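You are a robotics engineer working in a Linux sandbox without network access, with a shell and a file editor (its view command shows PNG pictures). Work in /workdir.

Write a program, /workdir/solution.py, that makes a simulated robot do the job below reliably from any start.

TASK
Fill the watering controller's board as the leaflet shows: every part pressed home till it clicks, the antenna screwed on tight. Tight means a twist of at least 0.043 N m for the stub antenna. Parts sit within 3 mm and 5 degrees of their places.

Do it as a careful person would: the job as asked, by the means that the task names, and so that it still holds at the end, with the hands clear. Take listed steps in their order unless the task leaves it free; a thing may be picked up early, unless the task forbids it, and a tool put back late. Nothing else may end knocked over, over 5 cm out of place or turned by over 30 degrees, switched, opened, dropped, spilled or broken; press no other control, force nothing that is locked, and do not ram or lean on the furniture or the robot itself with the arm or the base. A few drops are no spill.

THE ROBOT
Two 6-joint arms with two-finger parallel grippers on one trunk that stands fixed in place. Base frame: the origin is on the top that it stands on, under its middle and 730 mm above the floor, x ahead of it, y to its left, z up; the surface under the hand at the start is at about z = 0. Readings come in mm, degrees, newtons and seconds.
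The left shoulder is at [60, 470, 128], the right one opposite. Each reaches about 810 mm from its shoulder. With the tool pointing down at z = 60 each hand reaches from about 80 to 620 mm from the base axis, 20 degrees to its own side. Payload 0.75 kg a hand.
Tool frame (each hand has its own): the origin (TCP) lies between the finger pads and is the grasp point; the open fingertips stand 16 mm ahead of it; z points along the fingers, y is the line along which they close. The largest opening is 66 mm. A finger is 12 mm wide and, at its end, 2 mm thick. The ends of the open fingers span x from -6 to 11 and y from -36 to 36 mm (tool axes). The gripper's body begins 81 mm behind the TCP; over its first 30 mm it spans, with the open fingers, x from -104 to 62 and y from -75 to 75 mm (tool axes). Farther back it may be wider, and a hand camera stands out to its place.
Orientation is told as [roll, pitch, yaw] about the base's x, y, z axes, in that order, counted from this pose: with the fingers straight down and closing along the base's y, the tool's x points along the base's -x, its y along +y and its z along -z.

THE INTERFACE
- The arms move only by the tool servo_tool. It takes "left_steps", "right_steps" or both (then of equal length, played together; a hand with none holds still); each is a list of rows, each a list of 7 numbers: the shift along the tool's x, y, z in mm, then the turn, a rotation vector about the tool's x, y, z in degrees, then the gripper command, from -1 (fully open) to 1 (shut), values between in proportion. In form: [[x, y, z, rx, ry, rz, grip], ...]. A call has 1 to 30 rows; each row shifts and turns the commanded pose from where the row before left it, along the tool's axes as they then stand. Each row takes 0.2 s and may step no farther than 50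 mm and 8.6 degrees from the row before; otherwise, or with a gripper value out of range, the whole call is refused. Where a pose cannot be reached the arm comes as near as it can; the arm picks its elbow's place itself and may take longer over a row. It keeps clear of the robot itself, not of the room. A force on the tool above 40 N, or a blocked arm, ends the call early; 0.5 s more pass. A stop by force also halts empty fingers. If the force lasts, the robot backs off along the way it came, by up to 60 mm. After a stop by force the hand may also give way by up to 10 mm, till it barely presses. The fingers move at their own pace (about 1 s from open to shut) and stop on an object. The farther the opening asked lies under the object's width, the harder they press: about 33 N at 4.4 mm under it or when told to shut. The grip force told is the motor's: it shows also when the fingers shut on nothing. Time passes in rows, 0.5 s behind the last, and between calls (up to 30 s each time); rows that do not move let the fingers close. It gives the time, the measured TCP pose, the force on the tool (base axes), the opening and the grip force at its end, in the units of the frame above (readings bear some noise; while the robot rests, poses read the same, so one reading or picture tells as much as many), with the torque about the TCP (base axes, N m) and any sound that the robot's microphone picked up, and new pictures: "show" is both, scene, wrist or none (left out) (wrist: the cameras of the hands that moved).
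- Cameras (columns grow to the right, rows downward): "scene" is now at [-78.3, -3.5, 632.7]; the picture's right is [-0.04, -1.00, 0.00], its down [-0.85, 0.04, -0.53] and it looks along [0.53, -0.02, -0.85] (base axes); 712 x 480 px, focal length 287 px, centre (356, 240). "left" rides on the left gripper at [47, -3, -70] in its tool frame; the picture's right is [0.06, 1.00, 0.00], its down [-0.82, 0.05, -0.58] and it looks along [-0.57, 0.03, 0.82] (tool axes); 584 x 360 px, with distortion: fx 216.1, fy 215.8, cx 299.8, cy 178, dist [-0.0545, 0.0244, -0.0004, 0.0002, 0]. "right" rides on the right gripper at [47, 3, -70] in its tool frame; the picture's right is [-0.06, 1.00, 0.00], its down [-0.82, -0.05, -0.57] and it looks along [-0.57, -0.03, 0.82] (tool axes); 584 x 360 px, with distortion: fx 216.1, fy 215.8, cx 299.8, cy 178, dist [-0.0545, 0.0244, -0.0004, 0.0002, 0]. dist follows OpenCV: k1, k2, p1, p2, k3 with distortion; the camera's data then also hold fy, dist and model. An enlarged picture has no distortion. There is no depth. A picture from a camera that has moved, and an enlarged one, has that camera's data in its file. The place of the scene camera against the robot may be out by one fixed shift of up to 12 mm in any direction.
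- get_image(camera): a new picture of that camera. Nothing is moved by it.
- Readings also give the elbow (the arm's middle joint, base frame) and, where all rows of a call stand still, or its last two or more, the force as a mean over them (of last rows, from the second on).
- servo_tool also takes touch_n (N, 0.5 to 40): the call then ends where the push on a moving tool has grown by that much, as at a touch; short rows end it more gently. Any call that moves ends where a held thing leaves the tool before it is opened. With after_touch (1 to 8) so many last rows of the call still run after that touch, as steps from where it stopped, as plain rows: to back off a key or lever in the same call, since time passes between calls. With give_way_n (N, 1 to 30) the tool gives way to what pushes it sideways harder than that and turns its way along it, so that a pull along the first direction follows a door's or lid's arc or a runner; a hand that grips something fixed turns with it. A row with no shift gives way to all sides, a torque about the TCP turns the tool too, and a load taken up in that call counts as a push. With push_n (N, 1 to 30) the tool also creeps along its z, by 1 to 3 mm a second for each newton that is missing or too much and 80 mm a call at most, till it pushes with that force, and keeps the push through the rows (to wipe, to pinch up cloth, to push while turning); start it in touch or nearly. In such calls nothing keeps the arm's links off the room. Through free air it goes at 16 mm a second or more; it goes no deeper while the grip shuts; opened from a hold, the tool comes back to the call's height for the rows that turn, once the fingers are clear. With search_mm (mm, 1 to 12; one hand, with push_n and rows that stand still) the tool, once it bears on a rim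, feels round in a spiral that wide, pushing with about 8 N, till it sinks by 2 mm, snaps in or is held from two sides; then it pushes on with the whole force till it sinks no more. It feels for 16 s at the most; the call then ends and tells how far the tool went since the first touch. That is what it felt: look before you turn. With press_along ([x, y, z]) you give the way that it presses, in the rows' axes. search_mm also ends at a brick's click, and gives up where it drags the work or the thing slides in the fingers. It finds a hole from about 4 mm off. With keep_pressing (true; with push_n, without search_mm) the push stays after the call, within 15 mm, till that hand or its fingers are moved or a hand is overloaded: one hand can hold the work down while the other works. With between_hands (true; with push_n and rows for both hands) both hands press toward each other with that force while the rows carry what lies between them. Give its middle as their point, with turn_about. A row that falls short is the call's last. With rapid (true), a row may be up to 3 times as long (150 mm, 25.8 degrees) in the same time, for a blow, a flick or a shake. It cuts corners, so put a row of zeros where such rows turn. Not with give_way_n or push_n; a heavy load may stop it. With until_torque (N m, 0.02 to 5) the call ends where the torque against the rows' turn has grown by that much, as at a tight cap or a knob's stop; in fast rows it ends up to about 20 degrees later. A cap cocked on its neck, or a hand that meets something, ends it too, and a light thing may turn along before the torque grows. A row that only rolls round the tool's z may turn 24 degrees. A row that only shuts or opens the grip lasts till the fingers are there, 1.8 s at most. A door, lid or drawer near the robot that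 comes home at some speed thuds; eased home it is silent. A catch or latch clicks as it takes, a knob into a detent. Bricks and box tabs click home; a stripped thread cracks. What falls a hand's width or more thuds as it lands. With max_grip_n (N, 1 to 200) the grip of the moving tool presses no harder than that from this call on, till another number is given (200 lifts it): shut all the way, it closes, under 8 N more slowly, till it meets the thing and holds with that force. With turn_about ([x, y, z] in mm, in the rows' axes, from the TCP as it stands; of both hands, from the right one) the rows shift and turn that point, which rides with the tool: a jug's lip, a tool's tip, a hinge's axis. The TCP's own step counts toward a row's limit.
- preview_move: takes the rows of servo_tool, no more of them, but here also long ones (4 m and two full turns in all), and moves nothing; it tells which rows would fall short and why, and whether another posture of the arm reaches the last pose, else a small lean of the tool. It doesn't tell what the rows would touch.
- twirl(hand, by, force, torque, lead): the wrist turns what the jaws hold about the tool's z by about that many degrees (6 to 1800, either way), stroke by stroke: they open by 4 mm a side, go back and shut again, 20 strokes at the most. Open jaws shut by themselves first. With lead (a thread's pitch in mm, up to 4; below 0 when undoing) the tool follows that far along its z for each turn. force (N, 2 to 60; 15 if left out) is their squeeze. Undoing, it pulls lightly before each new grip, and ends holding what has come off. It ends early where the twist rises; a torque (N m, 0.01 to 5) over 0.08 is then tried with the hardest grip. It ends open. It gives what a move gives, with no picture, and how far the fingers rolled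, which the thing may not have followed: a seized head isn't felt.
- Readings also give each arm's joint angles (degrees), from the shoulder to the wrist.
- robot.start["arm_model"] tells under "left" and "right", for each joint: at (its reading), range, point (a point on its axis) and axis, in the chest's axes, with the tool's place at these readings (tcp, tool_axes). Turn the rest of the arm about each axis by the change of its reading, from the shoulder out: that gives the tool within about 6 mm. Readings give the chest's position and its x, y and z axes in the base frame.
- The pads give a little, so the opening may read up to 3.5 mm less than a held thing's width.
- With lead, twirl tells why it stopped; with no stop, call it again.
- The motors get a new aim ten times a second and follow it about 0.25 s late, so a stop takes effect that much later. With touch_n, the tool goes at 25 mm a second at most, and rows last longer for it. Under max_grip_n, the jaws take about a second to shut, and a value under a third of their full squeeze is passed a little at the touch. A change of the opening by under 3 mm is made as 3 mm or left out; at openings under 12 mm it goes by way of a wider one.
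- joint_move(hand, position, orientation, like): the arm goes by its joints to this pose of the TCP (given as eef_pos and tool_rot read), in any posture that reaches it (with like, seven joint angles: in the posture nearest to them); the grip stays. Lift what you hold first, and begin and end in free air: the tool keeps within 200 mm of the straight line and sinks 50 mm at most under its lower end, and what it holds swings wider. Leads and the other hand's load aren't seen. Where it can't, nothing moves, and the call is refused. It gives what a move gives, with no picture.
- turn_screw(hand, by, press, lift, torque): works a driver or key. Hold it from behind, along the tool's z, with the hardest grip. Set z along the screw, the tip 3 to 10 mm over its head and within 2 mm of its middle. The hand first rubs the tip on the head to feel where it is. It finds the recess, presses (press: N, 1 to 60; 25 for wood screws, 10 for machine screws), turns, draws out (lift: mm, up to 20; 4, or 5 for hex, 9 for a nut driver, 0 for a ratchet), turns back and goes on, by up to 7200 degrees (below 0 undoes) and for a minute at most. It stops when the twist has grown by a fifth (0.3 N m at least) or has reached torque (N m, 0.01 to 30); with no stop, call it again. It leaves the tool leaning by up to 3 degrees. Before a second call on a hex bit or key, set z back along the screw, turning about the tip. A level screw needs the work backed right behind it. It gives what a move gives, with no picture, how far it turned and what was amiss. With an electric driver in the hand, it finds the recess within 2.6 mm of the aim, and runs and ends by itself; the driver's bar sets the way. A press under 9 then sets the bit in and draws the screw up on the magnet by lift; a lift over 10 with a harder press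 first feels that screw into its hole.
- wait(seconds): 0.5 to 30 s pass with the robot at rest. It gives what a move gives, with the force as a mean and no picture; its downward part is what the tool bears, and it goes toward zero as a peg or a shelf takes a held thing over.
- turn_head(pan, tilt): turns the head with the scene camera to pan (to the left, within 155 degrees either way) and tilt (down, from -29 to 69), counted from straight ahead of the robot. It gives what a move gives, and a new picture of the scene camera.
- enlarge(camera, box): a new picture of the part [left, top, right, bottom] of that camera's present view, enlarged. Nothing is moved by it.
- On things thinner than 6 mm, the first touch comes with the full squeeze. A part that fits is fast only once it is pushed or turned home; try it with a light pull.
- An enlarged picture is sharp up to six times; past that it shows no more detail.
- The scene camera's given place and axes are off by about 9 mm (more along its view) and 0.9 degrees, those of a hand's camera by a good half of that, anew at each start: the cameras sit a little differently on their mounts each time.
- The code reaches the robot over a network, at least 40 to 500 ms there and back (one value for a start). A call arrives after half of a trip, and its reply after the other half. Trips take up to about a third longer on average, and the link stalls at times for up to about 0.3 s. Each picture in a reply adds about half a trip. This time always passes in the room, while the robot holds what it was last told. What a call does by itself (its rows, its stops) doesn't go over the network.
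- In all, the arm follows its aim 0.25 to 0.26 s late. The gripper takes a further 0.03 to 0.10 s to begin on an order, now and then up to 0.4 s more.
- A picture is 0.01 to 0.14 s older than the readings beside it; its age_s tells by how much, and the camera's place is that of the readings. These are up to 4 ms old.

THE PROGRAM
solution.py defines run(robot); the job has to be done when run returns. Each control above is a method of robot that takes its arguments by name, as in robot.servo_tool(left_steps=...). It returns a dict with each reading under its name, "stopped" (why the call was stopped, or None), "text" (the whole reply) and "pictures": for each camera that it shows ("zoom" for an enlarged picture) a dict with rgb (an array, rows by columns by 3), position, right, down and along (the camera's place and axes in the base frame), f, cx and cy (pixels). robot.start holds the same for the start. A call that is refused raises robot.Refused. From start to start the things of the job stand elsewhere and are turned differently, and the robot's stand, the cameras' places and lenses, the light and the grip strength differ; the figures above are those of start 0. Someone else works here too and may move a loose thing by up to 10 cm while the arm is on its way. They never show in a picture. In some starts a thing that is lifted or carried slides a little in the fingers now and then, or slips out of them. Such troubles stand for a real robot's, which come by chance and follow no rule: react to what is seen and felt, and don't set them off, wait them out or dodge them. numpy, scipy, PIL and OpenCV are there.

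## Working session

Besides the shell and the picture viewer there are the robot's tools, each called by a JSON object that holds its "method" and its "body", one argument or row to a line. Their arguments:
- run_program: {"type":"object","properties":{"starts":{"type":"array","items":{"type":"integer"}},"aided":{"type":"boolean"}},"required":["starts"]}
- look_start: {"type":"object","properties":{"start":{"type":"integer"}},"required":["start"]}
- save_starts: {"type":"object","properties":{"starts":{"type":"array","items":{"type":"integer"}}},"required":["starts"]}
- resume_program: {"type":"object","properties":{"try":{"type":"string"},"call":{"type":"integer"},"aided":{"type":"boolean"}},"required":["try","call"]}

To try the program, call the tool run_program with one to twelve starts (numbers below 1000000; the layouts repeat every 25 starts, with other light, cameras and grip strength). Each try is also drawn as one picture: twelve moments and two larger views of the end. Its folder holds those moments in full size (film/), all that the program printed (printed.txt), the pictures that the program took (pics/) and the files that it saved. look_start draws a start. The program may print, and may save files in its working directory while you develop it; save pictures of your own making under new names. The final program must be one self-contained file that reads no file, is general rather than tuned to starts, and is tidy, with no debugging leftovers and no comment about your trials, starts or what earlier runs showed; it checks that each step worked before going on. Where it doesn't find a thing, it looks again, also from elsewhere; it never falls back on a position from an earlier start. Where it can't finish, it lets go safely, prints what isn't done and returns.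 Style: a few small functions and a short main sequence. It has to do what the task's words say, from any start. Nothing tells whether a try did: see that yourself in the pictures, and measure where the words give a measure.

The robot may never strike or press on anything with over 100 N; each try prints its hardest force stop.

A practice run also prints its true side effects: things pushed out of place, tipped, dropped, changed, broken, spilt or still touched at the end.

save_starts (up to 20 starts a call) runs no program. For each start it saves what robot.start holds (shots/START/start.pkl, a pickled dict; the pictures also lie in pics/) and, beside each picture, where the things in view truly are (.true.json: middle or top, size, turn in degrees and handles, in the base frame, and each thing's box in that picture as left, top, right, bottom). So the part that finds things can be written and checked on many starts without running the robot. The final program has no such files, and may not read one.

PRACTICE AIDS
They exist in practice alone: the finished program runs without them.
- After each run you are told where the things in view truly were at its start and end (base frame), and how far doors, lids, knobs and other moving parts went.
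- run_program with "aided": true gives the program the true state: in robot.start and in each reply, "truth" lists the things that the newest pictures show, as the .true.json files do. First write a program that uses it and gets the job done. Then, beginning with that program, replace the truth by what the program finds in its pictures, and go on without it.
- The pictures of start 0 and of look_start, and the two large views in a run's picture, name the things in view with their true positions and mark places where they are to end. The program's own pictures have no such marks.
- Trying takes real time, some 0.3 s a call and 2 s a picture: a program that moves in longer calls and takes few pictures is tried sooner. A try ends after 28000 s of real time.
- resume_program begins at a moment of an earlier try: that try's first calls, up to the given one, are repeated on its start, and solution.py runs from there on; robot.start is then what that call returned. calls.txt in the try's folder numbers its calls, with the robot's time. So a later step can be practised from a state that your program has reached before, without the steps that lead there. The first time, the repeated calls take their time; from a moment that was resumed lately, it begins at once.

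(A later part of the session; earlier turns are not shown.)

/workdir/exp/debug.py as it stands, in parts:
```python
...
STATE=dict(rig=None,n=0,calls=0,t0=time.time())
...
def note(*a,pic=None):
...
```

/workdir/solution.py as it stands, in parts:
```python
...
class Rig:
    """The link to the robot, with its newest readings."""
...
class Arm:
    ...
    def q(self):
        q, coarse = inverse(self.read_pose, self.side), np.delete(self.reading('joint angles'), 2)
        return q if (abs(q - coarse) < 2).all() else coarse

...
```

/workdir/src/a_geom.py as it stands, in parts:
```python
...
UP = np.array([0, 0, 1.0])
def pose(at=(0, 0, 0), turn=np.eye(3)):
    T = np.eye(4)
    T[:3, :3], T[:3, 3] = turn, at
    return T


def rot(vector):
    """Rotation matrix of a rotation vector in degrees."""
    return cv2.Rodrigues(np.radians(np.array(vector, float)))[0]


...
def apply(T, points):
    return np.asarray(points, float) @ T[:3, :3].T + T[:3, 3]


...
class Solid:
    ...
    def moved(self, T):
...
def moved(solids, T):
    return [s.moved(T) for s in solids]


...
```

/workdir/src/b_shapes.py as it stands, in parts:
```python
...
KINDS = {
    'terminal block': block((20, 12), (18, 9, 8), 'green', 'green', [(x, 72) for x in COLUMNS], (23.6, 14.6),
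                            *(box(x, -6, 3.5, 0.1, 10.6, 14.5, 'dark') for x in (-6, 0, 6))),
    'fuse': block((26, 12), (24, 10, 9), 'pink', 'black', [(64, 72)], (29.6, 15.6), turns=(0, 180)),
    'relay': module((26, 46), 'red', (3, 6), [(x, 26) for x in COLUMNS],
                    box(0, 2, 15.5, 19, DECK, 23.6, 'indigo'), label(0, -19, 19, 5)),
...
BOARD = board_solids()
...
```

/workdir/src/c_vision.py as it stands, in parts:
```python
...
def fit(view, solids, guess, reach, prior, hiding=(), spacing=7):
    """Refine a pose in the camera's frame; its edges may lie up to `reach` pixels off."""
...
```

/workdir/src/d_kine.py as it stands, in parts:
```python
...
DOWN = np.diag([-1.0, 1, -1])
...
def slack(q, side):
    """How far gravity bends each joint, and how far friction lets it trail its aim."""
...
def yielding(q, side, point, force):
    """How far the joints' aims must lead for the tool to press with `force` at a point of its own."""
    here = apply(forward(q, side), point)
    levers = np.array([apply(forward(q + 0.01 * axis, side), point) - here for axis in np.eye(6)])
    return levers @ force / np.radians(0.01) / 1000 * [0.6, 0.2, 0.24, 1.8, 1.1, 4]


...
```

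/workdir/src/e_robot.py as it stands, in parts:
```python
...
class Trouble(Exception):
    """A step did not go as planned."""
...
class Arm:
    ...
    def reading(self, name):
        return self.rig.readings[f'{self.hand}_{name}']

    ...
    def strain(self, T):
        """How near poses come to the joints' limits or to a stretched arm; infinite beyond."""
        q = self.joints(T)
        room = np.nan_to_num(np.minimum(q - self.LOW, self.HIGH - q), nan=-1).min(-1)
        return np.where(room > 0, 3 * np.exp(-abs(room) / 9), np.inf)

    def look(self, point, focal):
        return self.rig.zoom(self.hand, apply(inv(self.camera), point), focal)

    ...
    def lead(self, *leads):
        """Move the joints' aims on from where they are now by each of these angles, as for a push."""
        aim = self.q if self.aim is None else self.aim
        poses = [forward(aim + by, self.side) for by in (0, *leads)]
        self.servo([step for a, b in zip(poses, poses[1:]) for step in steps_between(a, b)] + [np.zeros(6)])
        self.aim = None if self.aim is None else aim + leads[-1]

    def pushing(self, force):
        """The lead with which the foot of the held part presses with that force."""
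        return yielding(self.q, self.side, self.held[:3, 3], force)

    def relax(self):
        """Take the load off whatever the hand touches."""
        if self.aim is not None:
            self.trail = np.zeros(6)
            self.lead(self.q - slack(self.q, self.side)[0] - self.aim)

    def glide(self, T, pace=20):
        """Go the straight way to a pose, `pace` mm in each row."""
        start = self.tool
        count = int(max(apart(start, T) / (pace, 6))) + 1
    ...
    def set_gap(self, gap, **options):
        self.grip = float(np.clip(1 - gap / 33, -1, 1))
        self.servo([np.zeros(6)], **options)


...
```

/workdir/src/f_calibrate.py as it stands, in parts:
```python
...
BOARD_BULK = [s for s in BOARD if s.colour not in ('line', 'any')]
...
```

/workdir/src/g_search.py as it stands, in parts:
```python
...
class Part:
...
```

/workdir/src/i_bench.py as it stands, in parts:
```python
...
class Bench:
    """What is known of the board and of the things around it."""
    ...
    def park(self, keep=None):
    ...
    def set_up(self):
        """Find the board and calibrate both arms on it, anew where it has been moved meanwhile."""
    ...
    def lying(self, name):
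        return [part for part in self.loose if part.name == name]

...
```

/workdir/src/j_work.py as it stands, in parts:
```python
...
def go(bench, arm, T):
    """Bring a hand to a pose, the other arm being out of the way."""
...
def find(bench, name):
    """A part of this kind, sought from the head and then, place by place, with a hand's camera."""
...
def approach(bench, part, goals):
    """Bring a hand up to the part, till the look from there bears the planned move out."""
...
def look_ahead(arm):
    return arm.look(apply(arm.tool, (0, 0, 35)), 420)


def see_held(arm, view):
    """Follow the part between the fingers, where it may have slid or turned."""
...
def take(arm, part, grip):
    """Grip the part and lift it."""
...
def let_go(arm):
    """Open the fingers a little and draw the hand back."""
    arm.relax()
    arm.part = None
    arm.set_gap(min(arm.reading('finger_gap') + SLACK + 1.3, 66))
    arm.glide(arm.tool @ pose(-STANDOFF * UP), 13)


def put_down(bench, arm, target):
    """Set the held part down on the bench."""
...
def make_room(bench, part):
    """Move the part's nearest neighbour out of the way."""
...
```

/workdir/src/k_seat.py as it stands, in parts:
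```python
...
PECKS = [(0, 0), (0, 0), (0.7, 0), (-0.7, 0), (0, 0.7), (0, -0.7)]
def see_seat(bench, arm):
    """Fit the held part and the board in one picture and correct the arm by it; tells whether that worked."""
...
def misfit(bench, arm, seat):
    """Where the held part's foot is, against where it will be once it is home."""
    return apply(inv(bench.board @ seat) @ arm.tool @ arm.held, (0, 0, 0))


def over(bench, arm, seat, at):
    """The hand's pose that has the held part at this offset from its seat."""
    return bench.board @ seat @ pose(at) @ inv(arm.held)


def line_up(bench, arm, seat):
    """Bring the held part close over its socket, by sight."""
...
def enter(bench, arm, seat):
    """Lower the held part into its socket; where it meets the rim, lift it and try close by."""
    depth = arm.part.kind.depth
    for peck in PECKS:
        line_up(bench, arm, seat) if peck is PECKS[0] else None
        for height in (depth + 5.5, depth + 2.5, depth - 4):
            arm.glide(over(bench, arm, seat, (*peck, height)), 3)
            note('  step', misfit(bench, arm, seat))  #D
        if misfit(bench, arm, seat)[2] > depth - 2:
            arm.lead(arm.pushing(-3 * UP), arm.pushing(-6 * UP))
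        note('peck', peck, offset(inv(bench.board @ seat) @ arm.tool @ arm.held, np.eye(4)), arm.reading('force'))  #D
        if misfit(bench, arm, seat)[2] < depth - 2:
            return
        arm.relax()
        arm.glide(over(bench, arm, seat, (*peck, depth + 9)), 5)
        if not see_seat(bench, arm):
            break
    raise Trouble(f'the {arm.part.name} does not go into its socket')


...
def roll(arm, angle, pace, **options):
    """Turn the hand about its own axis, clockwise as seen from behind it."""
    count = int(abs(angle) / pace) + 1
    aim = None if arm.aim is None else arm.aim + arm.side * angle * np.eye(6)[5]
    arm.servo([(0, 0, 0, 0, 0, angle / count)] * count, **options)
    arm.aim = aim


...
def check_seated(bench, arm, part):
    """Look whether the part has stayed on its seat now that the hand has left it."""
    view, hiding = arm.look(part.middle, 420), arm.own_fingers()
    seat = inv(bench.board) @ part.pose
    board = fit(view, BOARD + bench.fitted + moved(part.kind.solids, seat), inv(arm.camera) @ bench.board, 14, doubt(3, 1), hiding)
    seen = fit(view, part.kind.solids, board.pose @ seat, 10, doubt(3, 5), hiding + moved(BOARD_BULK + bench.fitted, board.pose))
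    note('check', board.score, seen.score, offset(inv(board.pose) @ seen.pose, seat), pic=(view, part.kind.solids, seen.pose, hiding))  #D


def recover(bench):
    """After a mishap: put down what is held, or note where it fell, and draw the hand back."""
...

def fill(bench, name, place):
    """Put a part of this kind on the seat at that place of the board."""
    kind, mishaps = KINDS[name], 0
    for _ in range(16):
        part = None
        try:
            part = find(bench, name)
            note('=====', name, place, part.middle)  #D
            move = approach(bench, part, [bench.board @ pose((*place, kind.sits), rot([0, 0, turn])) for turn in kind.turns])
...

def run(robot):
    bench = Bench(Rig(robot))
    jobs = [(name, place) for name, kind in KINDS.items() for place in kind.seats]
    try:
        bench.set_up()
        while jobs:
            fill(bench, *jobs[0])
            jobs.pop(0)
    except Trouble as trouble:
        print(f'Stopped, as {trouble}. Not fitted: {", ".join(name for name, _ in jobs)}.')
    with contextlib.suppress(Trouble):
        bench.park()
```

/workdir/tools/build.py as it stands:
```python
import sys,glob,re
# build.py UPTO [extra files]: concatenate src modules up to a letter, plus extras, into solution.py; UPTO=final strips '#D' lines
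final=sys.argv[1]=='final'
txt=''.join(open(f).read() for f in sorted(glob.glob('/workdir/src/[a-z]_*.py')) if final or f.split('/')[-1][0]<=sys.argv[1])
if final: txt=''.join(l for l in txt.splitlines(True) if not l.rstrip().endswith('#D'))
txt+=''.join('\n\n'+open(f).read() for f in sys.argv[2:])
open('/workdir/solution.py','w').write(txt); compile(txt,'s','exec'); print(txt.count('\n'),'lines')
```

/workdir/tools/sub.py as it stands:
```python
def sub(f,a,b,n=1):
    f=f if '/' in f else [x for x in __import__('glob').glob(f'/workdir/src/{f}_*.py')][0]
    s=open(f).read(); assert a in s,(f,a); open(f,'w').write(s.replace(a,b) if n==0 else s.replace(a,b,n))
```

```bash
cd /workdir; cat > /tmp/p.py <<'EOF'
exec(open('tools/sub.py').read())
sub('e','''        if self.aim is not None:
            self.trail = np.zeros(6)
            self.lead(self.q - slack(self.q, self.side)[0] - self.aim)
''','''        self.trail = np.zeros(6)
        if self.aim is None:
            self.lead(yielding(self.q, self.side, (0, 0, 0), self.reading('force')))
        else:
            self.lead(self.q - slack(self.q, self.side)[0] - self.aim)
''')
sub('k','''        line_up(bench, arm, seat) if peck is PECKS[0] else None
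''','')
s=open('src/k_seat.py').read()
a=s.index('def fill('); b=s.index('def run(')
s=s[:a]+'''def advance(bench, part, place):
    """Take the part and seat it at that place, or put it down for a better grip."""
    kind = part.kind
    move = approach(bench, part, [bench.board @ pose((*place, kind.sits), rot([0, 0, turn])) for turn in kind.turns])
    if move is None:
        if all(other.failures for other in bench.lying(part.name)):
            make_room(bench, part)
        raise Trouble(f'there is no way to take the {part.name}')
    arm, seat = move.arm, inv(bench.board) @ move.target
    take(arm, part, move.grip)
    if not move.final:
        return put_down(bench, arm, move.target)
    arm.rig.sounds.clear()
    line_up(bench, arm, seat)
    enter(bench, arm, seat)
    (screw_on if part.name == 'antenna' else press_home)(bench, arm, seat)
    bench.loose.remove(part)
    bench.seated.append(Part(part.name, seat))
    part.pose = bench.board @ seat
    let_go(arm)
    check_seated(bench, arm, part)


def fill(bench, name, place):
    """Get a part of this kind seated at that place of the board, over a few mishaps."""
    before, mishaps = len(bench.seated), []
    for _ in range(14):
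        part = None
        try:
            part = find(bench, name)
            note('=====', name, place, part.middle)  #D
            advance(bench, part, place)
        except Trouble as trouble:
            note('TROUBLE', trouble)  #D
            mishaps.append(trouble)
            if part:
                part.failures += 1
            recover(bench)
        if len(bench.seated) > before:
            return
        if len(mishaps) == 5:
            raise mishaps[-1]
    raise Trouble(f'the {name} could not be seated')


'''+s[b:]
s=s.replace("""board = fit(view, BOARD + bench.fitted + moved(part.kind.solids, seat), inv""","""board = fit(view, BOARD + bench.fitted, inv""")
s=s.replace("moved(BOARD_BULK + bench.fitted, board.pose))","moved(BOARD_BULK + [s for other in bench.seated[:-1] for s in other.solids], board.pose))")
open('src/k_seat.py','w').write(s)
EOF
python /tmp/p.py
cat > exp/e16.py <<'EOF'
def screw_on(bench, arm, seat):
    def log(tag): note(tag, misfit(bench, arm, seat), 'q6', arm.side*arm.q[5], 'aim', arm.side*arm.aim[5] if arm.aim is not None else None, 'F', arm.reading('force'), 'T', np.array(arm.reading('ft_torque'))*100, 'gap', arm.reading('finger_gap'), arm.reading('finger_force'))
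    grip = STATE['grip']
    arm.glide(over(bench, arm, seat, (0, 0, 0)), 3); log('down')
    see_seat(bench, arm); log('down')
    arm.set_gap(0, max_grip_n=grip); log('soft')
    for stroke in range(6):
        try:
            roll(arm, 165 - arm.side*arm.q[5], 12, until_torque=0.05); log('stroke')
        except Trouble as t:
            log('stop'); break
        if stroke == 0:
            arm.lead(arm.pushing(8*UP), arm.pushing(14*UP)); log('pull'); see_held(arm, look_ahead(arm))
            arm.lead(arm.pushing(-8*UP), arm.pushing(-14*UP)); log('back')
        arm.relax(); log('relaxed')
        arm.set_gap(22); log('open')
        roll(arm, -165 - arm.side*arm.q[5], 23); log('rolled back')
        arm.set_gap(0); log('shut')
    arm.relax(); log('relaxed')
    for k in range(STATE['more']):
        if arm.side*arm.q[5] > 160:
            arm.set_gap(22); roll(arm, -150, 23); arm.set_gap(0); log('regrip')
        roll(arm, 4, 4.1); log('more')
        if 'crack' in arm.rig.sounds: break
    see_seat(bench, arm); log('end')

def _run(robot):
    bench = Bench(Rig(robot)); bench.set_up()
    k = int(round(bench.board[0,3])) % 3
    STATE['grip'], STATE['more'] = [(15, 25), (200, 40), (8, 25)][k]
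    note('variant', STATE['grip'])
    for name in ('knob', 'antenna', 'terminal block'):
        for place in KINDS[name].seats[:2 if name == 'knob' else 1]:
            try: fill(bench, name, place)
            except Trouble as t: note('GAVE UP', t)
    arm = bench.arms[0]; p = apply(bench.board, (-112, 72, 12))
    for turn in range(0, 360, 90):
        R = rot([0,0,turn]) @ rot([0,-10,0]) @ DOWN; T = pose(p - R[:,2]*60, R)
        if np.isfinite(arm.strain(T)):
            go(bench, arm, T); v = arm.look(p, 900); cv2.imwrite(f'term{turn}.png', v.picture['rgb'][...,::-1])
    bench.park()
EOF
python tools/build.py z exp/debug.py exp/e16.py
grep -A2 -E "^--- (3|7|11|14)$" truth_all.txt | head -3; grep -E "^---|carrier" truth_all.txt | paste - - | awk '{print $2,$5,$6}' | tr '\n' ';'
```

```text
1871 lines
--- 3
  alarm buzzer         [269.0, -347.0, 21.0] [32.0, 22.0, 20.0] -18.0 0 [11.0, 31.0] 
  carrier board        [278.0, -15.0, 26.0] [286.0, 200.0, 30.0] -90.0 0 [11.0, 41.0] 
0 [329.0, -65.0,;1 [278.0, -15.0,;2 [328.0, 35.0,;3 [278.0, -15.0,;4 [279.0, -15.0,;5 [328.0, -65.0,;6 [329.0, -15.0,;7 [278.0, -15.0,;8 [278.0, -15.0,;9 [328.0, -65.0,;10 [328.0, 35.0,;11 [279.0, -15.0,;12 [318.0, -16.0,;13 [329.0, -65.0,;14 [329.0, -65.0,;15 [328.0, 35.0,;16 [278.0, -15.0,;17 [329.0, -65.0,;18 [278.0, -15.0,;19 [279.0, -15.0,;20 [325.0, -61.0,;21 [329.0, -65.0,;22 [328.0, 35.0,;23 [329.0, -65.0,;24 [329.0, -65.0,;
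```

{"method": "run_program", "body": {
  "starts": [6,9,23,1]
}}

```text
start 6: the program ran to its end; ended at 270 s after 172 calls; force stops 0; side effects: none; picture: runs/016_start6/film.png
truly, at the start (base frame, mm): carrier board middle [329.0, -15.0, 26.0], turned -90.0 degrees; valve relay middle [353.0, 177.0, 23.0], turned -95.0 degrees; terminal block middle [508.0, 135.0, 17.0], turned 93.0 degrees; valve relay middle [197.0, 362.0, 18.0], turned 109.0 degrees; terminal block middle [516.0, 193.0, 17.0], turned 23.0 degrees; valve relay middle [267.0, 241.0, 23.0], turned 52.0 degrees; terminal block middle [473.0, -132.0, 17.0], turned 128.0 degrees; valve relay middle [458.0, 198.0, 23.0], turned 53.0 degrees; terminal block middle [471.0, 47.0, 17.0], turned -163.0 degrees; power module middle [334.0, -210.0, 23.0], turned -88.0 degrees; wireless board middle [344.0, -343.0, 20.0], turned 170.0 degrees; main controller middle [268.0, 180.0, 20.0], turned -89.0 degrees; timer board middle [196.0, 271.0, 15.0], turned -86.0 degrees; soil sensor board middle [347.0, 374.0, 21.0], turned -90.0 degrees; display module middle [240.0, -335.0, 19.0], turned 86.0 degrees; alarm buzzer middle [312.0, -278.0, 21.0], turned 175.0 degrees
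truly, at the end (base frame, mm): carrier board middle [330.0, -13.0, 26.0], turned -90.0 degrees; valve relay middle [354.0, 177.0, 23.0], turned -95.0 degrees; terminal block middle [508.0, 135.0, 17.0], turned 93.0 degrees; valve relay middle [197.0, 362.0, 18.0], turned 109.0 degrees; terminal block middle [516.0, 193.0, 17.0], turned 23.0 degrees; valve relay middle [267.0, 241.0, 23.0], turned 52.0 degrees; terminal block middle [473.0, -132.0, 17.0], turned 128.0 degrees; valve relay middle [458.0, 198.0, 23.0], turned 53.0 degrees; terminal block middle [471.0, 47.0, 17.0], turned -163.0 degrees; power module middle [334.0, -210.0, 23.0], turned -88.0 degrees; wireless board middle [344.0, -343.0, 20.0], turned 170.0 degrees; main controller middle [269.0, 180.0, 20.0], turned -89.0 degrees; timer board middle [196.0, 271.0, 15.0], turned -86.0 degrees; soil sensor board middle [347.0, 374.0, 21.0], turned -90.0 degrees; display module middle [240.0, -335.0, 19.0], turned 86.0 degrees; alarm buzzer middle [312.0, -278.0, 21.0], turned 175.0 degrees
ng of the above exception, another exception occurred:

Traceback (most recent call last):
  File "solution.py", line 1826, in run
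    try: _run(robot)
         ~~~~^^^^^^^
  File "solution.py", line 1864, in _run
    try: fill(bench, name, place)
         ~~~~^^^^^^^^^^^^^^^^^^^^
  File "solution.py", line 1771, in fill
    recover(bench)
    ~~~~~~~^^^^^^^
  File "solution.py", line 1728, in recover
    bench.forget(arm.part)
    ~~~~~~~~~~~~^^^^^^^^^^
  File "solution.py", line 1388, in forget
    self.loose.remove(part)
    ~~~~~~~~~~~~~~~~~^^^^^^
ValueError: list.remove(x): x not in list

seated 3 real 490 ['170:anten:stopped in row 2 (right hand): the held thing left the tool;']

start 9: the program ran to its end; ended at 392 s after 214 calls; force stops 0; side effects: none; picture: runs/016_start9/film.png
truly, at the start (base frame, mm): carrier board middle [328.0, -65.0, 26.0], turned -90.0 degrees; valve relay middle [354.0, 127.0, 23.0], turned -95.0 degrees; terminal block middle [369.0, -241.0, 17.0], turned 15.0 degrees; valve relay middle [335.0, 379.0, 12.0], turned 67.0 degrees; terminal block middle [463.0, -17.0, 17.0], turned 126.0 degrees; valve relay middle [291.0, 163.0, 23.0], turned -96.0 degrees; terminal block middle [510.0, -66.0, 17.0], turned 146.0 degrees; valve relay middle [446.0, 150.0, 23.0], turned 103.0 degrees; terminal block middle [503.0, -11.0, 17.0], turned -151.0 degrees; power module middle [491.0, -273.0, 23.0], turned -172.0 degrees; wireless board middle [316.0, -332.0, 20.0], turned -93.0 degrees; main controller middle [171.0, 39.0, 9.0], turned -107.0 degrees; timer board middle [196.0, 338.0, 10.0], turned -28.0 degrees; soil sensor board middle [236.0, 190.0, 21.0], turned -5.0 degrees; display module middle [167.0, -51.0, 8.0], turned -138.0 degrees; alarm buzzer middle [158.0, -291.0, 10.0], turned -30.0 degrees
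truly, at the end (base frame, mm): carrier board middle [338.0, -60.0, 26.0], turned -85.0 degrees; valve relay middle [354.0, 127.0, 23.0], turned -95.0 degrees; terminal block middle [369.0, -241.0, 17.0], turned 15.0 degrees; valve relay middle [335.0, 379.0, 12.0], turned 67.0 degrees; terminal block middle [463.0, -17.0, 17.0], turned 126.0 degrees; valve relay middle [291.0, 163.0, 23.0], turned -96.0 degrees; terminal block middle [510.0, -66.0, 17.0], turned 146.0 degrees; valve relay middle [446.0, 150.0, 23.0], turned 103.0 degrees; terminal block middle [401.0, 58.0, 34.0], turned 94.0 degrees; power module middle [491.0, -273.0, 23.0], turned -172.0 degrees; wireless board middle [316.0, -332.0, 20.0], turned -93.0 degrees; main controller middle [171.0, 39.0, 9.0], turned -107.0 degrees; timer board middle [196.0, 338.0, 10.0], turned -28.0 degrees; soil sensor board middle [236.0, 190.0, 21.0], turned -5.0 degrees; display module middle [167.0, -51.0, 8.0], turned -138.0 degrees; alarm buzzer middle [158.0, -291.0, 10.0], turned -30.0 degrees
seated 4 real 682 []

start 23: the program ran to its end; ended at 549 s after 282 calls; force stops 0; side effects: none; picture: runs/016_start23/film.png
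truly, at the start (base frame, mm): carrier board middle [329.0, -65.0, 26.0], turned -90.0 degrees; valve relay middle [492.0, 88.0, 23.0], turned -148.0 degrees; terminal block middle [509.0, -21.0, 17.0], turned 32.0 degrees; valve relay middle [179.0, 203.0, 12.0], turned -145.0 degrees; terminal block middle [457.0, -285.0, 17.0], turned -138.0 degrees; valve relay middle [317.0, 339.0, 18.0], turned -131.0 degrees; terminal block middle [495.0, 12.0, 17.0], turned -122.0 degrees; valve relay middle [345.0, 128.0, 23.0], turned 136.0 degrees; terminal block middle [461.0, -110.0, 17.0], turned 40.0 degrees; power module middle [405.0, -267.0, 23.0], turned -89.0 degrees; wireless board middle [360.0, -312.0, 20.0], turned 77.0 degrees; main controller middle [191.0, 70.0, 9.0], turned -179.0 degrees; timer board middle [315.0, 236.0, 20.0], turned -62.0 degrees; soil sensor board middle [204.0, 352.0, 10.0], turned 114.0 degrees; display module middle [159.0, -84.0, 8.0], turned -120.0 degrees; alarm buzzer middle [225.0, -373.0, 21.0], turned -88.0 degrees
truly, at the end (base frame, mm): carrier board middle [317.0, -75.0, 26.0], turned -96.0 degrees; valve relay middle [492.0, 88.0, 23.0], turned -148.0 degrees; terminal block middle [509.0, -21.0, 17.0], turned 32.0 degrees; valve relay middle [179.0, 203.0, 12.0], turned -145.0 degrees; terminal block middle [457.0, -285.0, 17.0], turned -138.0 degrees; valve relay middle [317.0, 339.0, 18.0], turned -131.0 degrees; terminal block middle [400.0, 29.0, 34.0], turned 85.0 degrees; valve relay middle [345.0, 128.0, 23.0], turned 136.0 degrees; terminal block middle [461.0, -110.0, 17.0], turned 40.0 degrees; power module middle [405.0, -267.0, 23.0], turned -89.0 degrees; wireless board middle [360.0, -312.0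, 20.0], turned 77.0 degrees; main controller middle [191.0, 70.0, 9.0], turned -179.0 degrees; timer board middle [315.0, 236.0, 20.0], turned -62.0 degrees; soil sensor board middle [204.0, 352.0, 10.0], turned 114.0 degrees; display module middle [159.0, -84.0, 8.0], turned -120.0 degrees; alarm buzzer middle [225.0, -373.0, 21.0], turned -88.0 degrees
seated 3 real 911 ['87:knob:no steady view of the knob', '107:knob:no steady view of the knob', '127:knob:no steady view of the knob', '132:knob:there is no way to take the knob', '142:knob:there is no way to take the knob']

start 1: the program ran to its end; ended at 382 s after 238 calls; force stops 0; side effects: none; picture: runs/016_start1/film.png
truly, at the start (base frame, mm): carrier board middle [278.0, -15.0, 26.0], turned -90.0 degrees; valve relay middle [339.0, 161.0, 23.0], turned -100.0 degrees; terminal block middle [420.0, -197.0, 17.0], turned 122.0 degrees; valve relay middle [291.0, 233.0, 23.0], turned 127.0 degrees; terminal block middle [466.0, -5.0, 17.0], turned 16.0 degrees; valve relay middle [302.0, 328.0, 23.0], turned 145.0 degrees; terminal block middle [411.0, -86.0, 17.0], turned -114.0 degrees; valve relay middle [433.0, 145.0, 23.0], turned -133.0 degrees; terminal block middle [452.0, -126.0, 17.0], turned -139.0 degrees; power module middle [462.0, -218.0, 23.0], turned 5.0 degrees; wireless board middle [131.0, -24.0, 9.0], turned -139.0 degrees; main controller middle [127.0, 159.0, 10.0], turned 123.0 degrees; timer board middle [189.0, 380.0, 20.0], turned 93.0 degrees; soil sensor board middle [180.0, 267.0, 21.0], turned -32.0 degrees; display module middle [116.0, -168.0, 8.0], turned -169.0 degrees; alarm buzzer middle [246.0, -207.0, 21.0], turned 96.0 degrees
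truly, at the end (base frame, mm): carrier board middle [278.0, -15.0, 26.0], turned -90.0 degrees; valve relay middle [339.0, 161.0, 23.0], turned -100.0 degrees; terminal block middle [420.0, -197.0, 17.0], turned 122.0 degrees; valve relay middle [291.0, 233.0, 23.0], turned 127.0 degrees; terminal block middle [350.0, 96.0, 34.0], turned 90.0 degrees; valve relay middle [302.0, 328.0, 23.0], turned 145.0 degrees; terminal block middle [411.0, -86.0, 17.0], turned -114.0 degrees; valve relay middle [433.0, 145.0, 23.0], turned -133.0 degrees; terminal block middle [452.0, -126.0, 17.0], turned -139.0 degrees; power module middle [462.0, -218.0, 23.0], turned 5.0 degrees; wireless board middle [131.0, -24.0, 9.0], turned -139.0 degrees; main controller middle [127.0, 159.0, 10.0], turned 123.0 degrees; timer board middle [189.0, 380.0, 20.0], turned 93.0 degrees; soil sensor board middle [180.0, 267.0, 21.0], turned -32.0 degrees; display module middle [116.0, -168.0, 8.0], turned -169.0 degrees; alarm buzzer middle [246.0, -207.0, 21.0], turned 96.0 degrees
seated 4 real 645 []
```

```bash
cd /workdir; sed -n '/variant/,$p' runs/016_start9/log.txt | sed 's/  */ /g' | grep -v -E " (held|seat|plan) " | sed '/===== terminal/q' | cut -c1-190
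```

```text
44 67s variant 8
46 67s board 0.78 [331.7 -65.2 24.1]
52 67s found display [170.8 -50.2 8.5] 0.84 0.82 1486.09
52 67s found relay [295.8 163.1 23. ] 0.13 0.89 1406.60
52 67s found relay [449.7 149.1 23.2] 0.76 0.87 1365.58
52 67s found main controller [175.3 39.7 9.4] 1.08 0.78 1255.47
52 67s found relay [357.2 126.7 23.4] 1.49 0.80 1245.61
52 67s found power module [ 492.3 -273.8 22.4] 0.75 0.80 1080.54
52 67s found alarm [ 161.1 -291.8 9.4] 0.42 0.87 905.24
52 67s found terminal block [ 371.6 -241.4 17.4] 90.95 0.86 655.08
52 67s found fuse [ 129.6 -235.7 6.2] 90.07 0.78 652.63
52 67s found terminal block [465.2 -17.4 17.2] 90.94 0.86 618.36
52 67s found terminal block [512.3 -67.2 17.4] 91.04 0.87 612.49
52 67s found terminal block [504.6 -12.2 17.2] 90.21 0.84 546.75
52 67s found holder [ 414. -384.6 44.7] 1.16 0.81 1860.32
52 67s found wireless board [ 318.4 -332.6 20. ] 0.12 0.84 1136.65
52 67s found soil board [241. 190.5 20.5] 0.59 0.85 641.15
52 67s found relay [340.6 378.6 12. ] 179.42 0.79 1301.60
52 67s found clock board [201.6 339.6 10.4] 40.47 0.82 926.16
52 67s found knob [477.5 22.2 19.3] 1.44 0.61 203.05
52 67s found knob [ 475.1 -435.5 19.3] 1.21 0.62 187.33
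52 67s ===== knob [ 82. -68.] [477.5 22.2 19.3]
54 106s sight knob 0.67 234.41 moved [ 1.2 0.6 -0.7] 1.51 tilt 0.15 drop -0.75 #1
57 110s at part [-0.6 -0.6 0.6]
58 112s gripped 16.80 18.29 [0.9 0.5 0.8]
65 122s step [ 1.6 1.7 15.4]
66 123s step [-0.3 -0.9 11.5]
67 125s step [0.6 0.3 5.5]
67 125s peck [0. 0.] [ 0.6 0.3 5.5 -0.2 -0.2 -0. ] [0.1 2.1 4.6]
68 126s push [ 0.4 0.5 -0.1] [1.1 2.3 4.8]
69 128s push [ 0.2 0.4 -0.5] [ 1.2 3.5 12. ]
70 129s reply servo_tool heard: snap
70 129s push [ 0.1 0.6 -1.5] [ 0. -2.5 12.1]
71 129s home [ 0.2 0.4 -1.4 0.1 0. -0.3]
75 133s check 0.78 0.92 [-0.1 -0.2 -0.5 0.9 -0.3 0. ] #9
75 133s ===== knob [118. -68.] [ 475.1 -435.5 19.3]
77 137s sight knob 0.69 216.43 moved [ 1.5 -0.6 0.1] 1.83 tilt 1.31 drop 0.00 #10
80 142s at part [0.9 0.8 0.9]
81 143s gripped 16.80 18.29 [0.7 1.5 0.4]
88 156s step [-1. -0.9 14.6]
89 158s step [ 0.2 0.5 12.4]
90 159s step [-0.4 -0.9 7.3]
91 160s peck [0. 0.] [ 0.7 -0.5 3.3 -0.2 -0.3 -0.2] [2.1 1.7 3.8]
92 162s push [ 0.7 -0.5 -0.8] [1.6 2.5 7.3]
93 163s reply servo_tool heard: snap
93 163s push [ 0.5 -0.6 -2.2] [-1.5 -1.4 7.5]
94 163s home [ 0. -0.5 -1.8 -0.3 -0. 0.3]
98 167s check 0.80 0.93 [ 0.3 -0. 0.2 -0.1 -0.1 0. ] #18
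98 167s ===== antenna [108. 73.] [ 414. -384.6 46.7]
100 172s sight antenna 0.83 403.92 moved [ 1.6 -1.5 -0.3] 1.83 tilt 0.67 drop -11.00 #19
103 176s at part [ 0.4 0. -0.3]
104 178s gripped 11.60 12.66 [-0.2 -0.6 -1.4]
111 188s step [ 0.2 0.4 10.9]
112 189s step [1.7 0.3 7.7]
113 191s step [-0.2 0.4 2.1]
113 191s peck [0. 0.] [-0.2 0.4 2.1 -0.2 0.1 -0.2] [-0.2 -0.5 4.3]
114 192s down [-0.2 0. 1.1] q6 10.48 aim 10.63 F [ 5.8 4.9 10.7] T [-17. 51. -7.] gap 11.60 33.00
115 192s down [-0.2 0.4 1.2] q6 10.48 aim 10.63 F [ 5.8 4.9 10.7] T [-17. 51. -7.] gap 11.60 33.00
116 194s soft [-0.2 0.5 1.1] q6 10.89 aim 10.63 F [-2.1 -2.2 5. ] T [11. 10. -2.] gap 12.00 8.80
117 198s stroke [ 0.5 -0.1 0.9] q6 164.23 aim 164.74 F [-4.2 -3. 2. ] T [ 8. -24. 2.] gap 12.00 9.00
118 200s pull [ 0.7 -0. 1.1] q6 164.52 aim 164.74 F [ 2.7 1.5 -6.2] T [ 3. 9. -2.] gap 12.00 8.60
120 201s back [0. 0.2 1.3] q6 164.42 aim 164.74 F [6.4 6.3 6.8] T [-27. 14. -4.] gap 12.00 8.20
121 202s relaxed [-0. 0.3 1.4] q6 164.41 aim 164.42 F [ 0.1 -0.6 -2.2] T [ 16. -20. 0.] gap 12.00 8.80
122 204s open [-0. 0.3 1.5] q6 164.41 aim 164.42 F [ 0.9 -0.4 -2. ] T [ 16. -19. 4.] gap 22.00 0.00
123 207s rolled back [0. 0.1 1.5] q6 -164.54 aim -164.99 F [ 1.8 1.5 -0.5] T [-6. 6. 1.] gap 22.00 0.10
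124 209s shut [0. 0.1 1.6] q6 -165.05 aim -164.99 F [1.2 0.9 0.5] T [-7. 4. 5.] gap 12.20 6.60
125 218s stroke [ 0.8 -0.2 0.8] q6 164.54 aim 165.06 F [-4. -3.6 -0.1] T [ 3. -23. 8.] gap 12.20 6.60
126 220s relaxed [ 0.7 -0.2 0.8] q6 164.55 aim 164.54 F [0.5 1.1 0.9] T [ 5. -12. 6.] gap 12.20 6.30
127 221s open [ 0.7 -0.2 0.9] q6 164.55 aim 164.54 F [ 0. 1.2 -2.8] T [ 10. -18. 1.] gap 22.20 0.10
128 224s rolled back [0.1 0. 1.7] q6 -164.37 aim -165.01 F [ 4.8 5. -0.6] T [-25. 13. 2.] gap 22.20 0.10
129 226s shut [0.1 0. 1.7] q6 -164.78 aim -165.01 F [4. 3.5 0.7] T [-17. 20. 0.] gap 12.20 6.20
130 237s stroke [ 0.4 -0.4 0.9] q6 164.39 aim 164.77 F [-5.5 -5.9 -0.4] T [ 26. -23. 1.] gap 12.20 5.30
131 238s relaxed [ 0.5 -0.3 0.9] q6 164.58 aim 164.39 F [-3.2 -3. -0.3] T [ 18. -22. 4.] gap 12.20 5.60
132 240s open [ 0.4 -0.3 1. ] q6 164.58 aim 164.39 F [-2.9 -2.8 -2.6] T [ 17. -23. 1.] gap 22.20 0.00
133 243s rolled back [-0.1 -0.2 2.2] q6 -164.85 aim -165.19 F [ 3.7 2.8 -0.1] T [-21. 11. -3.] gap 22.20 0.20
134 245s shut [-0. 0.4 2.3] q6 -164.98 aim -165.19 F [1.9 0.9 0.2] T [-2. 3. 0.] gap 12.40 6.40
135 255s stroke [-2.4 -0.7 2.5] q6 164.49 aim 164.79 F [3.4 2.7 0. ] T [-3. 25. 0.] gap 9.60 8.30
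136 256s relaxed [-2.5 -0.5 2.6] q6 164.67 aim 164.49 F [ 1.5 0.5 -1.4] T [6. 4. 1.] gap 9.60 8.10
137 257s open [-2.5 -0.4 2.8] q6 164.56 aim 164.49 F [ 0.1 -0.4 -1.7] T [ 13. -20. 1.] gap 21.60 0.00
138 260s rolled back [-2. -0.8 3.2] q6 -164.42 aim -165.06 F [ 2.1 1.4 -0.1] T [-28. 12. 1.] gap 21.60 0.00
139 262s shut [0.4 1.6 3.2] q6 -164.78 aim -165.06 F [ 2.9 0.7 -0.3] T [-4. 15. -7.] gap 12.00 7.00
140 270s reply servo_tool stopped in row 19 (right hand): the torque grew by the amount asked; the commanded pose is now the measured one
140 270s stop [3.5 6.4 3.8] q6 43.95 aim None F [5.4 5.4 4.2] T [-28. 19. -5.] gap 12.00 7.70
141 271s relaxed [ 0.3 11.2 4.8] q6 43.26 aim None F [ -8.9 -10.2 -7.4] T [-14. 16. -4.] gap 12.00 7.20
142 272s more [-1. 13.1 5.2] q6 46.81 aim None F [-6.5 -6.7 -8.9] T [-10. -11. 11.] gap 12.20 7.90
143 273s more [-0.5 13.3 5.4] q6 50.99 aim None F [ -9.7 -10.2 -8.4] T [ 24. -24. 5.] gap 12.20 7.60
144 274s more [ 0.3 13.6 5.4] q6 54.86 aim None F [ -9.7 -10.3 -8. ] T [ 23. -22. 5.] gap 12.20 8.40
145 275s more [ 0.8 13.7 5.5] q6 58.58 aim None F [-5.6 -6.9 -6. ] T [ 11. -24. 4.] gap 12.20 7.70
146 276s more [ 1.3 14.1 5.7] q6 62.38 aim None F [-3.5 -4.9 -3.3] T [ -2. -35. 20.] gap 12.20 8.20
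147 277s more [ 1.9 14.3 5.7] q6 66.43 aim None F [-2.6 -3.3 -4. ] T [ 2. -5. 11.] gap 12.20 7.80
148 278s more [ 2.6 14.4 5.7] q6 70.30 aim None F [-2.5 -5.1 -3. ] T [ -9. -28. 17.] gap 12.40 7.50
149 279s more [ 3. 14.4 5.6] q6 74.60 aim None F [ 2.9 -0.6 1.6] T [ 8. -2. 12.] gap 12.40 8.20
150 280s more [ 4.1 14.7 5.6] q6 78.26 aim None F [-3.1 -6.8 -5. ] T [ 3. -29. 20.] gap 12.20 7.80
151 281s more [ 4.6 14.9 5.7] q6 82.66 aim None F [ 0.1 -3.2 -1.5] T [ 15. -10. 15.] gap 12.40 8.50
152 282s more [ 5.1 14.8 5.7] q6 86.61 aim None F [-0.5 -3.9 -2.6] T [14. -6. 15.] gap 12.40 7.50
153 283s more [ 5.5 14.7 5.7] q6 90.17 aim None F [-4.5 -7.6 -4.8] T [ 4. -24. 14.] gap 12.40 7.70
154 284s more [ 5.9 14.8 5.6] q6 94.66 aim None F [-3.3 -6.5 -2.5] T [ 5. -2. 9.] gap 12.00 7.30
155 285s more [ 6.5 14.8 5.7] q6 98.62 aim None F [-0.5 -4.9 0.4] T [ 2. 3. 11.] gap 12.00 6.90
156 286s more [ 6.7 15.1 5.8] q6 102.29 aim None F [-1.5 -4.1 0.4] T [-3. 0. 20.] gap 12.00 7.00
157 287s more [ 6.8 15.4 5.9] q6 106.36 aim None F [-0.6 -4.4 -2. ] T [ -3. -17. 17.] gap 11.80 6.40
158 288s more [ 6.9 15.4 6. ] q6 110.13 aim None F [-4. -7.1 -0.7] T [-13. -26. 20.] gap 11.60 5.60
159 289s more [ 6.8 15.3 6. ] q6 114.45 aim None F [-5.5 -7.2 1.6] T [-24. 9. 20.] gap 10.80 14.40
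160 290s more [ 5.9 16.7 6.1] q6 119.25 aim None F [-5.5 -9. -5. ] T [ 2. -31. 10.] gap 9.60 10.60
161 291s more [ 6.2 16.3 6.1] q6 122.69 aim None F [-1.2 -4.9 -0.8] T [ -3. -25. 19.] gap 9.00 8.70
162 292s more [ 6.7 15.9 6.1] q6 126.67 aim None F [-3.7 -7.9 -0.9] T [ -3. -23. 21.] gap 8.40 6.90
163 293s more [ 7. 14.9 6.4] q6 131.03 aim None F [ -7.6 -11.2 -0.4] T [ 0. -17. 13.] gap 8.00 4.60
164 294s more [ 5.5 17.9 6.2] q6 135.28 aim None F [ 2.5 -1.9 -0.6] T [-46. 15. 6.] gap 1.60 6.50
165 295s more [ 5.8 16.8 6.5] q6 139.42 aim None F [-5.5 -8.7 -0.7] T [-6. -7. 9.] gap 1.20 4.80
166 296s more [ 5.2 16.2 6.4] q6 142.93 aim None F [ 1.9 -2.2 0.7] T [ 9. -11. 17.] gap 0.00 32.30
167 296s end [-11.6 18.4 -0.3] q6 142.93 aim None F [ 1.9 -2.2 0.7] T [ 9. -11. 17.] gap 0.00 32.30
171 300s check 0.12 0.15 [ 0.1 0.4 -0. -0.5 -0.4 0. ] #30
171 300s ===== terminal block [-112. 72.] [504.6 -12.2 17.2]
```

```bash
cd /workdir; for s in 6 1; do grep variant runs/016_start$s/log.txt; sed -n '/===== antenna/,/===== terminal/p' runs/016_start$s/log.txt | sed 's/  */ /g' | grep -v -E " (held|seat|plan|step|relaxed|open|sight|at part) " | awk '/ more /{n++; if(n>14 && n%3) next} {print}' | cut -c1-170 | sed '/CRASH/q'; done
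```

```text
41 58s variant 8
99 145s ===== antenna [108. 73.] [ 417.6 -339.6 46.8]
106 156s gripped 11.40 12.66 [ 0.2 0.1 -0.5]
115 167s peck [0. 0.] [ 0.4 -0.2 1.7 -0.3 -0.2 0.1] [3.8 2.9 8.5]
116 168s down [0.3 0. 1.7] q6 -13.26 aim -13.26 F [11.7 11.6 2.1] T [-20. 39. 0.] gap 11.40 33.10
117 168s down [0.1 0. 2.2] q6 -13.26 aim -13.26 F [11.7 11.6 2.1] T [-20. 39. 0.] gap 11.40 33.10
118 170s soft [-0.2 -0.3 2.2] q6 -13.11 aim -13.26 F [ 9.1 8.5 -1.7] T [-7. 18. 0.] gap 12.20 8.80
119 175s stroke [ 0.7 -0.9 1.8] q6 164.60 aim 164.85 F [ 8.8 7.3 -4.6] T [11. 9. -1.] gap 12.20 8.40
120 176s pull [ 1.1 -1.5 2.3] q6 164.76 aim 164.85 F [ 10.4 9.8 -13.1] T [-18. 27. -4.] gap 12.20 8.80
122 178s back [ 0.7 -1.2 1.7] q6 164.79 aim 164.85 F [ 5.5 5.3 -5.7] T [ -2. -12. -2.] gap 12.20 8.80
125 184s rolled back [ 0.7 -2. 2.4] q6 -164.53 aim -165.04 F [ 2.7 2.8 -0.6] T [-14. 17. 0.] gap 22.00 0.00
126 185s shut [ 1.3 -2.1 2.6] q6 -164.93 aim -165.04 F [-6.1 -5.1 0. ] T [ 18. -17. 0.] gap 12.20 6.80
127 196s stroke [ 1.4 -1.8 1.8] q6 164.31 aim 164.89 F [7.2 5.9 2.2] T [-25. 23. 2.] gap 12.20 6.40
130 202s rolled back [ 2. -1.9 2.1] q6 -164.86 aim -165.15 F [-2.3 -3.3 -1.7] T [-7. -3. -2.] gap 22.00 0.10
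131 203s shut [ 1.4 -1.6 2.1] q6 -165.05 aim -165.15 F [-4.8 -5.8 0.2] T [ 21. -18. 1.] gap 12.20 5.80
132 213s stroke [ 1.7 -2. 1.6] q6 164.51 aim 164.91 F [-1.8 -2.5 -0.1] T [-6. 15. -1.] gap 12.20 6.10
135 219s rolled back [ 2.5 -1.8 2.3] q6 -164.77 aim -165.13 F [-4.2 -3.7 -2.4] T [ 12. -22. 2.] gap 22.00 0.10
136 220s shut [ 1.6 -1.8 2.3] q6 -165.03 aim -165.13 F [-0.9 -0.8 0.2] T [ 8. -9. 3.] gap 12.20 6.30
137 231s stroke [ 1.7 -2. 1.9] q6 164.21 aim 164.90 F [-4.4 -4.5 0. ] T [ 22. -18. 6.] gap 12.50 6.70
140 237s rolled back [ 1.6 -1.9 3.1] q6 -165.08 aim -165.15 F [ 1.2 1.2 -0.5] T [-25. 10. -2.] gap 22.00 0.10
141 239s shut [ 1.3 -1.3 3.2] q6 -165.35 aim -165.15 F [ 3.7 4.5 -0.5] T [-9. 7. -1.] gap 12.20 5.30
142 244s reply servo_tool stopped in row 11 (right hand): the torque grew by the amount asked; the commanded pose is now the measured one
142 244s stop [ 8.7 -1. 3.2] q6 -52.74 aim None F [1.7 3.1 0.8] T [-11. 26. -7.] gap 8.40 17.80
144 245s more [ 8.8 -1.1 3.2] q6 -50.01 aim None F [-4.3 -6.1 3.8] T [ 0. -22. 13.] gap 8.00 17.10
145 246s more [ 9.2 -1.4 3.2] q6 -45.92 aim None F [-0.2 -2.8 6.8] T [12. -5. 12.] gap 7.20 14.90
146 247s more [ 9.4 -2. 3.3] q6 -41.82 aim None F [-5.8 -5.8 5.3] T [ 9. -10. 16.] gap 6.80 13.00
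147 248s more [ 9.7 -2.3 3.4] q6 -37.98 aim None F [-4.1 -7.3 4. ] T [ 12. -12. 14.] gap 6.50 11.70
148 248s more [10. -2.8 3.2] q6 -34.08 aim None F [-4.1 -7.3 -3. ] T [ -4. -26. 13.] gap 5.70 9.20
149 249s more [ 9.6 -2.8 3.4] q6 -30.11 aim None F [-12.7 -13.7 1.6] T [ 17. -20. 13.] gap 4.90 7.20
150 250s more [ 9.5 -2.8 3.3] q6 -25.97 aim None F [ -9.1 -11.3 0.4] T [ 9. -23. 16.] gap 4.60 6.20
151 251s more [ 8.7 -2.8 3.5] q6 -21.72 aim None F [-9.2 -9.8 -0.3] T [ 4. -16. 12.] gap 4.90 6.20
152 252s more [ 8.1 -3. 3.5] q6 -17.92 aim None F [-5.9 -6.3 4.4] T [ 5. -11. 13.] gap 4.60 5.50
153 252s more [ 7.6 -3.4 3.4] q6 -13.80 aim None F [-5.2 -4.6 3.3] T [ -1. -15. 12.] gap 4.60 4.60
154 254s more [ 7.1 -3.9 3.4] q6 -9.67 aim None F [-4.1 -4. 3.7] T [-21. 8. 15.] gap 4.20 7.40
155 255s more [ 6.7 -4.2 3.4] q6 -5.74 aim None F [-1.7 -1.1 5.2] T [-5. -6. 17.] gap 4.20 7.40
156 255s more [ 6.1 -4.4 3.5] q6 -1.79 aim None F [-4.8 -5. 3.3] T [-30. 6. 8.] gap 4.20 8.40
157 256s more [ 5.3 -4.6 3.3] q6 2.10 aim None F [-5. -3.6 3.6] T [-29. 7. 11.] gap 4.20 8.50
158 257s more [ 4.9 -5. 3.3] q6 6.62 aim None F [-8.6 -8.2 1. ] T [15. -6. 3.] gap 4.20 7.70
161 259s more [ 3.3 -5.9 3.3] q6 18.49 aim None F [-4.3 -2.6 1.2] T [-15. 21. 7.] gap 3.80 7.20
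164 262s more [ 1.4 -6.5 3.2] q6 30.62 aim None F [-3.1 -0.3 2.2] T [-21. 16. 2.] gap 3.80 6.50
167 264s more [-0.6 -7.2 3.1] q6 42.57 aim None F [-7.4 -4.4 0.4] T [ 0. -3. 5.] gap 3.80 6.10
169 265s end [ 1.9 -2.3 6.1] q6 46.27 aim None F [-11.4 -8.2 0.3] T [-30. 15. 15.] gap 3.40 6.40
172 270s CRASH Traceback (most recent call last):
41 60s variant 15
103 156s ===== antenna [108. 73.] [ 346.4 -329.8 46.9]
109 164s gripped 11.60 12.66 [-1. -0.8 -0.9]
119 179s peck [0. 0.] [-0.4 -0.6 3.3 -0.2 -0.3 0.2] [-1.2 -0.1 4.6]
120 180s down [-0. -0.6 0.9] q6 114.70 aim 114.96 F [ 4.5 5.5 10.8] T [-23. 48. -4.] gap 11.60 32.90
121 180s down [-0.2 0.2 1.2] q6 114.70 aim 114.96 F [ 4.5 5.5 10.8] T [-23. 48. -4.] gap 11.60 32.90
122 182s soft [-0.2 0.1 1.2] q6 114.95 aim 114.96 F [ 4.3 3.8 10.7] T [-24. 35. -3.] gap 11.80 17.30
123 183s stroke [0.1 0.1 1.1] q6 164.44 aim 165.01 F [2.2 1. 6.6] T [-21. 15. -1.] gap 11.80 17.70
124 184s pull [0.2 0. 2.2] q6 164.88 aim 165.01 F [ -6.9 -9.8 -11.4] T [ 20. -25. 3.] gap 11.80 17.40
126 186s back [-0.6 -0.1 0.5] q6 164.73 aim 165.01 F [-1.5 -3.6 4. ] T [ 4. -11. 4.] gap 11.80 17.50
129 192s rolled back [ 0.6 -1. 0.6] q6 -164.63 aim -164.99 F [ 0.8 1.5 -0.3] T [-2. 10. -2.] gap 21.90 0.10
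130 193s shut [-0.2 -0.2 1. ] q6 -164.91 aim -164.99 F [2. 2.9 0.1] T [-17. 14. -3.] gap 12.00 13.30
131 204s stroke [-0.5 0.1 0.2] q6 164.21 aim 164.92 F [-0.6 -2.8 -0.4] T [ 17. -27. 2.] gap 12.00 13.20
134 210s rolled back [ 0.2 -0.4 -0. ] q6 -164.72 aim -165.17 F [ 0.3 2.9 -0.8] T [-8. 18. -5.] gap 21.90 0.10
135 212s shut [-0.1 -0.1 0.1] q6 -165.00 aim -165.17 F [-0.8 -2.7 0.3] T [ 19. -32. 0.] gap 12.00 12.60
136 218s stroke [ 0.4 0.7 -0.7] q6 164.59 aim 164.83 F [2.5 3.6 0.4] T [-28. 15. 2.] gap 12.00 12.50
139 224s rolled back [ 1.3 0.3 -0.7] q6 -165.00 aim -165.41 F [ 3.5 4.3 -0.2] T [-2. 10. -5.] gap 21.90 0.00
140 225s shut [ 1.1 0.7 -0.7] q6 -165.17 aim -165.41 F [-1.3 -1.5 -0.2] T [4. 4. 1.] gap 12.00 13.00
141 237s stroke [ 0.4 1.2 -1.3] q6 164.46 aim 164.76 F [-0.8 -1.3 -0.3] T [ -6. -15. 3.] gap 12.00 12.80
144 242s rolled back [ 2. 1.4 -2.5] q6 -164.94 aim -165.06 F [-2.8 -2.3 -3. ] T [ 12. -20. 4.] gap 21.90 0.00
145 244s shut [ 2.3 1.8 -2.4] q6 -165.10 aim -165.06 F [-1.7 -2.4 0.1] T [-12. -8. 2.] gap 12.00 13.30
146 247s reply servo_tool stopped in row 9 (right hand): the torque grew by the amount asked; the commanded pose is now the measured one
146 247s stop [ 5.3 -4.4 -2.3] q6 -85.13 aim None F [1. 0.8 1.6] T [ 10. -7. -11.] gap 12.00 13.30
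148 249s more [ 5.2 -4.5 -2.3] q6 -83.01 aim None F [-2.1 -2.9 0.2] T [-21. 20. 8.] gap 12.00 12.90
149 250s more [ 4.9 -4.9 -2.2] q6 -78.78 aim None F [-1.2 -2. -1. ] T [-16. 23. 4.] gap 12.00 13.50
150 251s more [ 4.5 -5.1 -2.2] q6 -75.09 aim None F [1.1 2.6 0.6] T [-24. 24. 10.] gap 12.00 13.40
151 252s more [ 3.8 -5.1 -2.3] q6 -70.78 aim None F [3.4 4.9 0.9] T [-16. 23. 5.] gap 12.00 14.20
152 252s more [ 2.8 -5.2 -2.3] q6 -66.69 aim None F [-0.2 0.4 -0.3] T [-10. 20. 8.] gap 12.00 13.60
153 253s more [ 2.8 -5.6 -2.3] q6 -63.24 aim None F [ 1. 1.4 -0.2] T [-26. 9. 22.] gap 12.00 13.80
154 254s more [ 3. -6. -2.] q6 -59.32 aim None F [4.6 6.9 0.1] T [-29. 7. 20.] gap 12.00 13.70
155 255s more [ 2.9 -5.9 -1.9] q6 -55.23 aim None F [-1.9 -1.3 -0.6] T [ 33. -13. 13.] gap 12.00 13.60
156 256s more [ 2.5 -5.8 -1.9] q6 -51.02 aim None F [-1.8 0.2 0.4] T [-18. 0. 15.] gap 12.00 14.10
157 256s more [ 2. -5.7 -1.9] q6 -46.90 aim None F [-3.9 -5.3 -0.2] T [ 27. -16. 13.] gap 12.00 13.70
158 257s more [ 1.5 -5.4 -1.8] q6 -42.46 aim None F [-4.5 -5.8 0.1] T [ 27. -13. 7.] gap 12.00 13.50
159 258s more [ 1.3 -5. -1.8] q6 -39.01 aim None F [ 0.4 -0.6 0. ] T [ 3. -7. 16.] gap 12.00 13.80
160 259s more [ 1. -4.9 -1.7] q6 -35.12 aim None F [-1.6 -3.8 0.2] T [ 5. -14. 16.] gap 12.00 13.70
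161 260s more [ 0.8 -4.6 -1.7] q6 -31.39 aim None F [2.2 2.5 0.2] T [-26. 9. 19.] gap 12.00 13.20
162 261s more [ 0.4 -4.5 -1.4] q6 -27.06 aim None F [1.2 1.6 0.9] T [-16. 5. 17.] gap 12.00 13.50
165 263s more [-0.6 -4.1 -1.4] q6 -15.28 aim None F [ 3.3 4.2 -0.5] T [ -7. -11. 12.] gap 12.00 13.90
168 265s more [-1.5 -3.6 -1.4] q6 -3.18 aim None F [4.2 2.9 0.2] T [-22. 14. 12.] gap 12.00 13.10
171 268s more [-2.2 -2.9 -1.3] q6 9.18 aim None F [ 1.4 -0.8 0. ] T [-9. 1. 13.] gap 12.00 13.90
173 269s end [-0.3 -0.3 -1.9] q6 12.97 aim None F [ 0.1 -0.9 -0.2] T [ 9. -16. 13.] gap 12.00 13.10
177 272s check 0.75 0.79 [-0.2 0.2 -1.4 0.4 0.3 -0.6] #30
177 272s ===== terminal block [-112. 72.] [448. -0.2 17.6]
```

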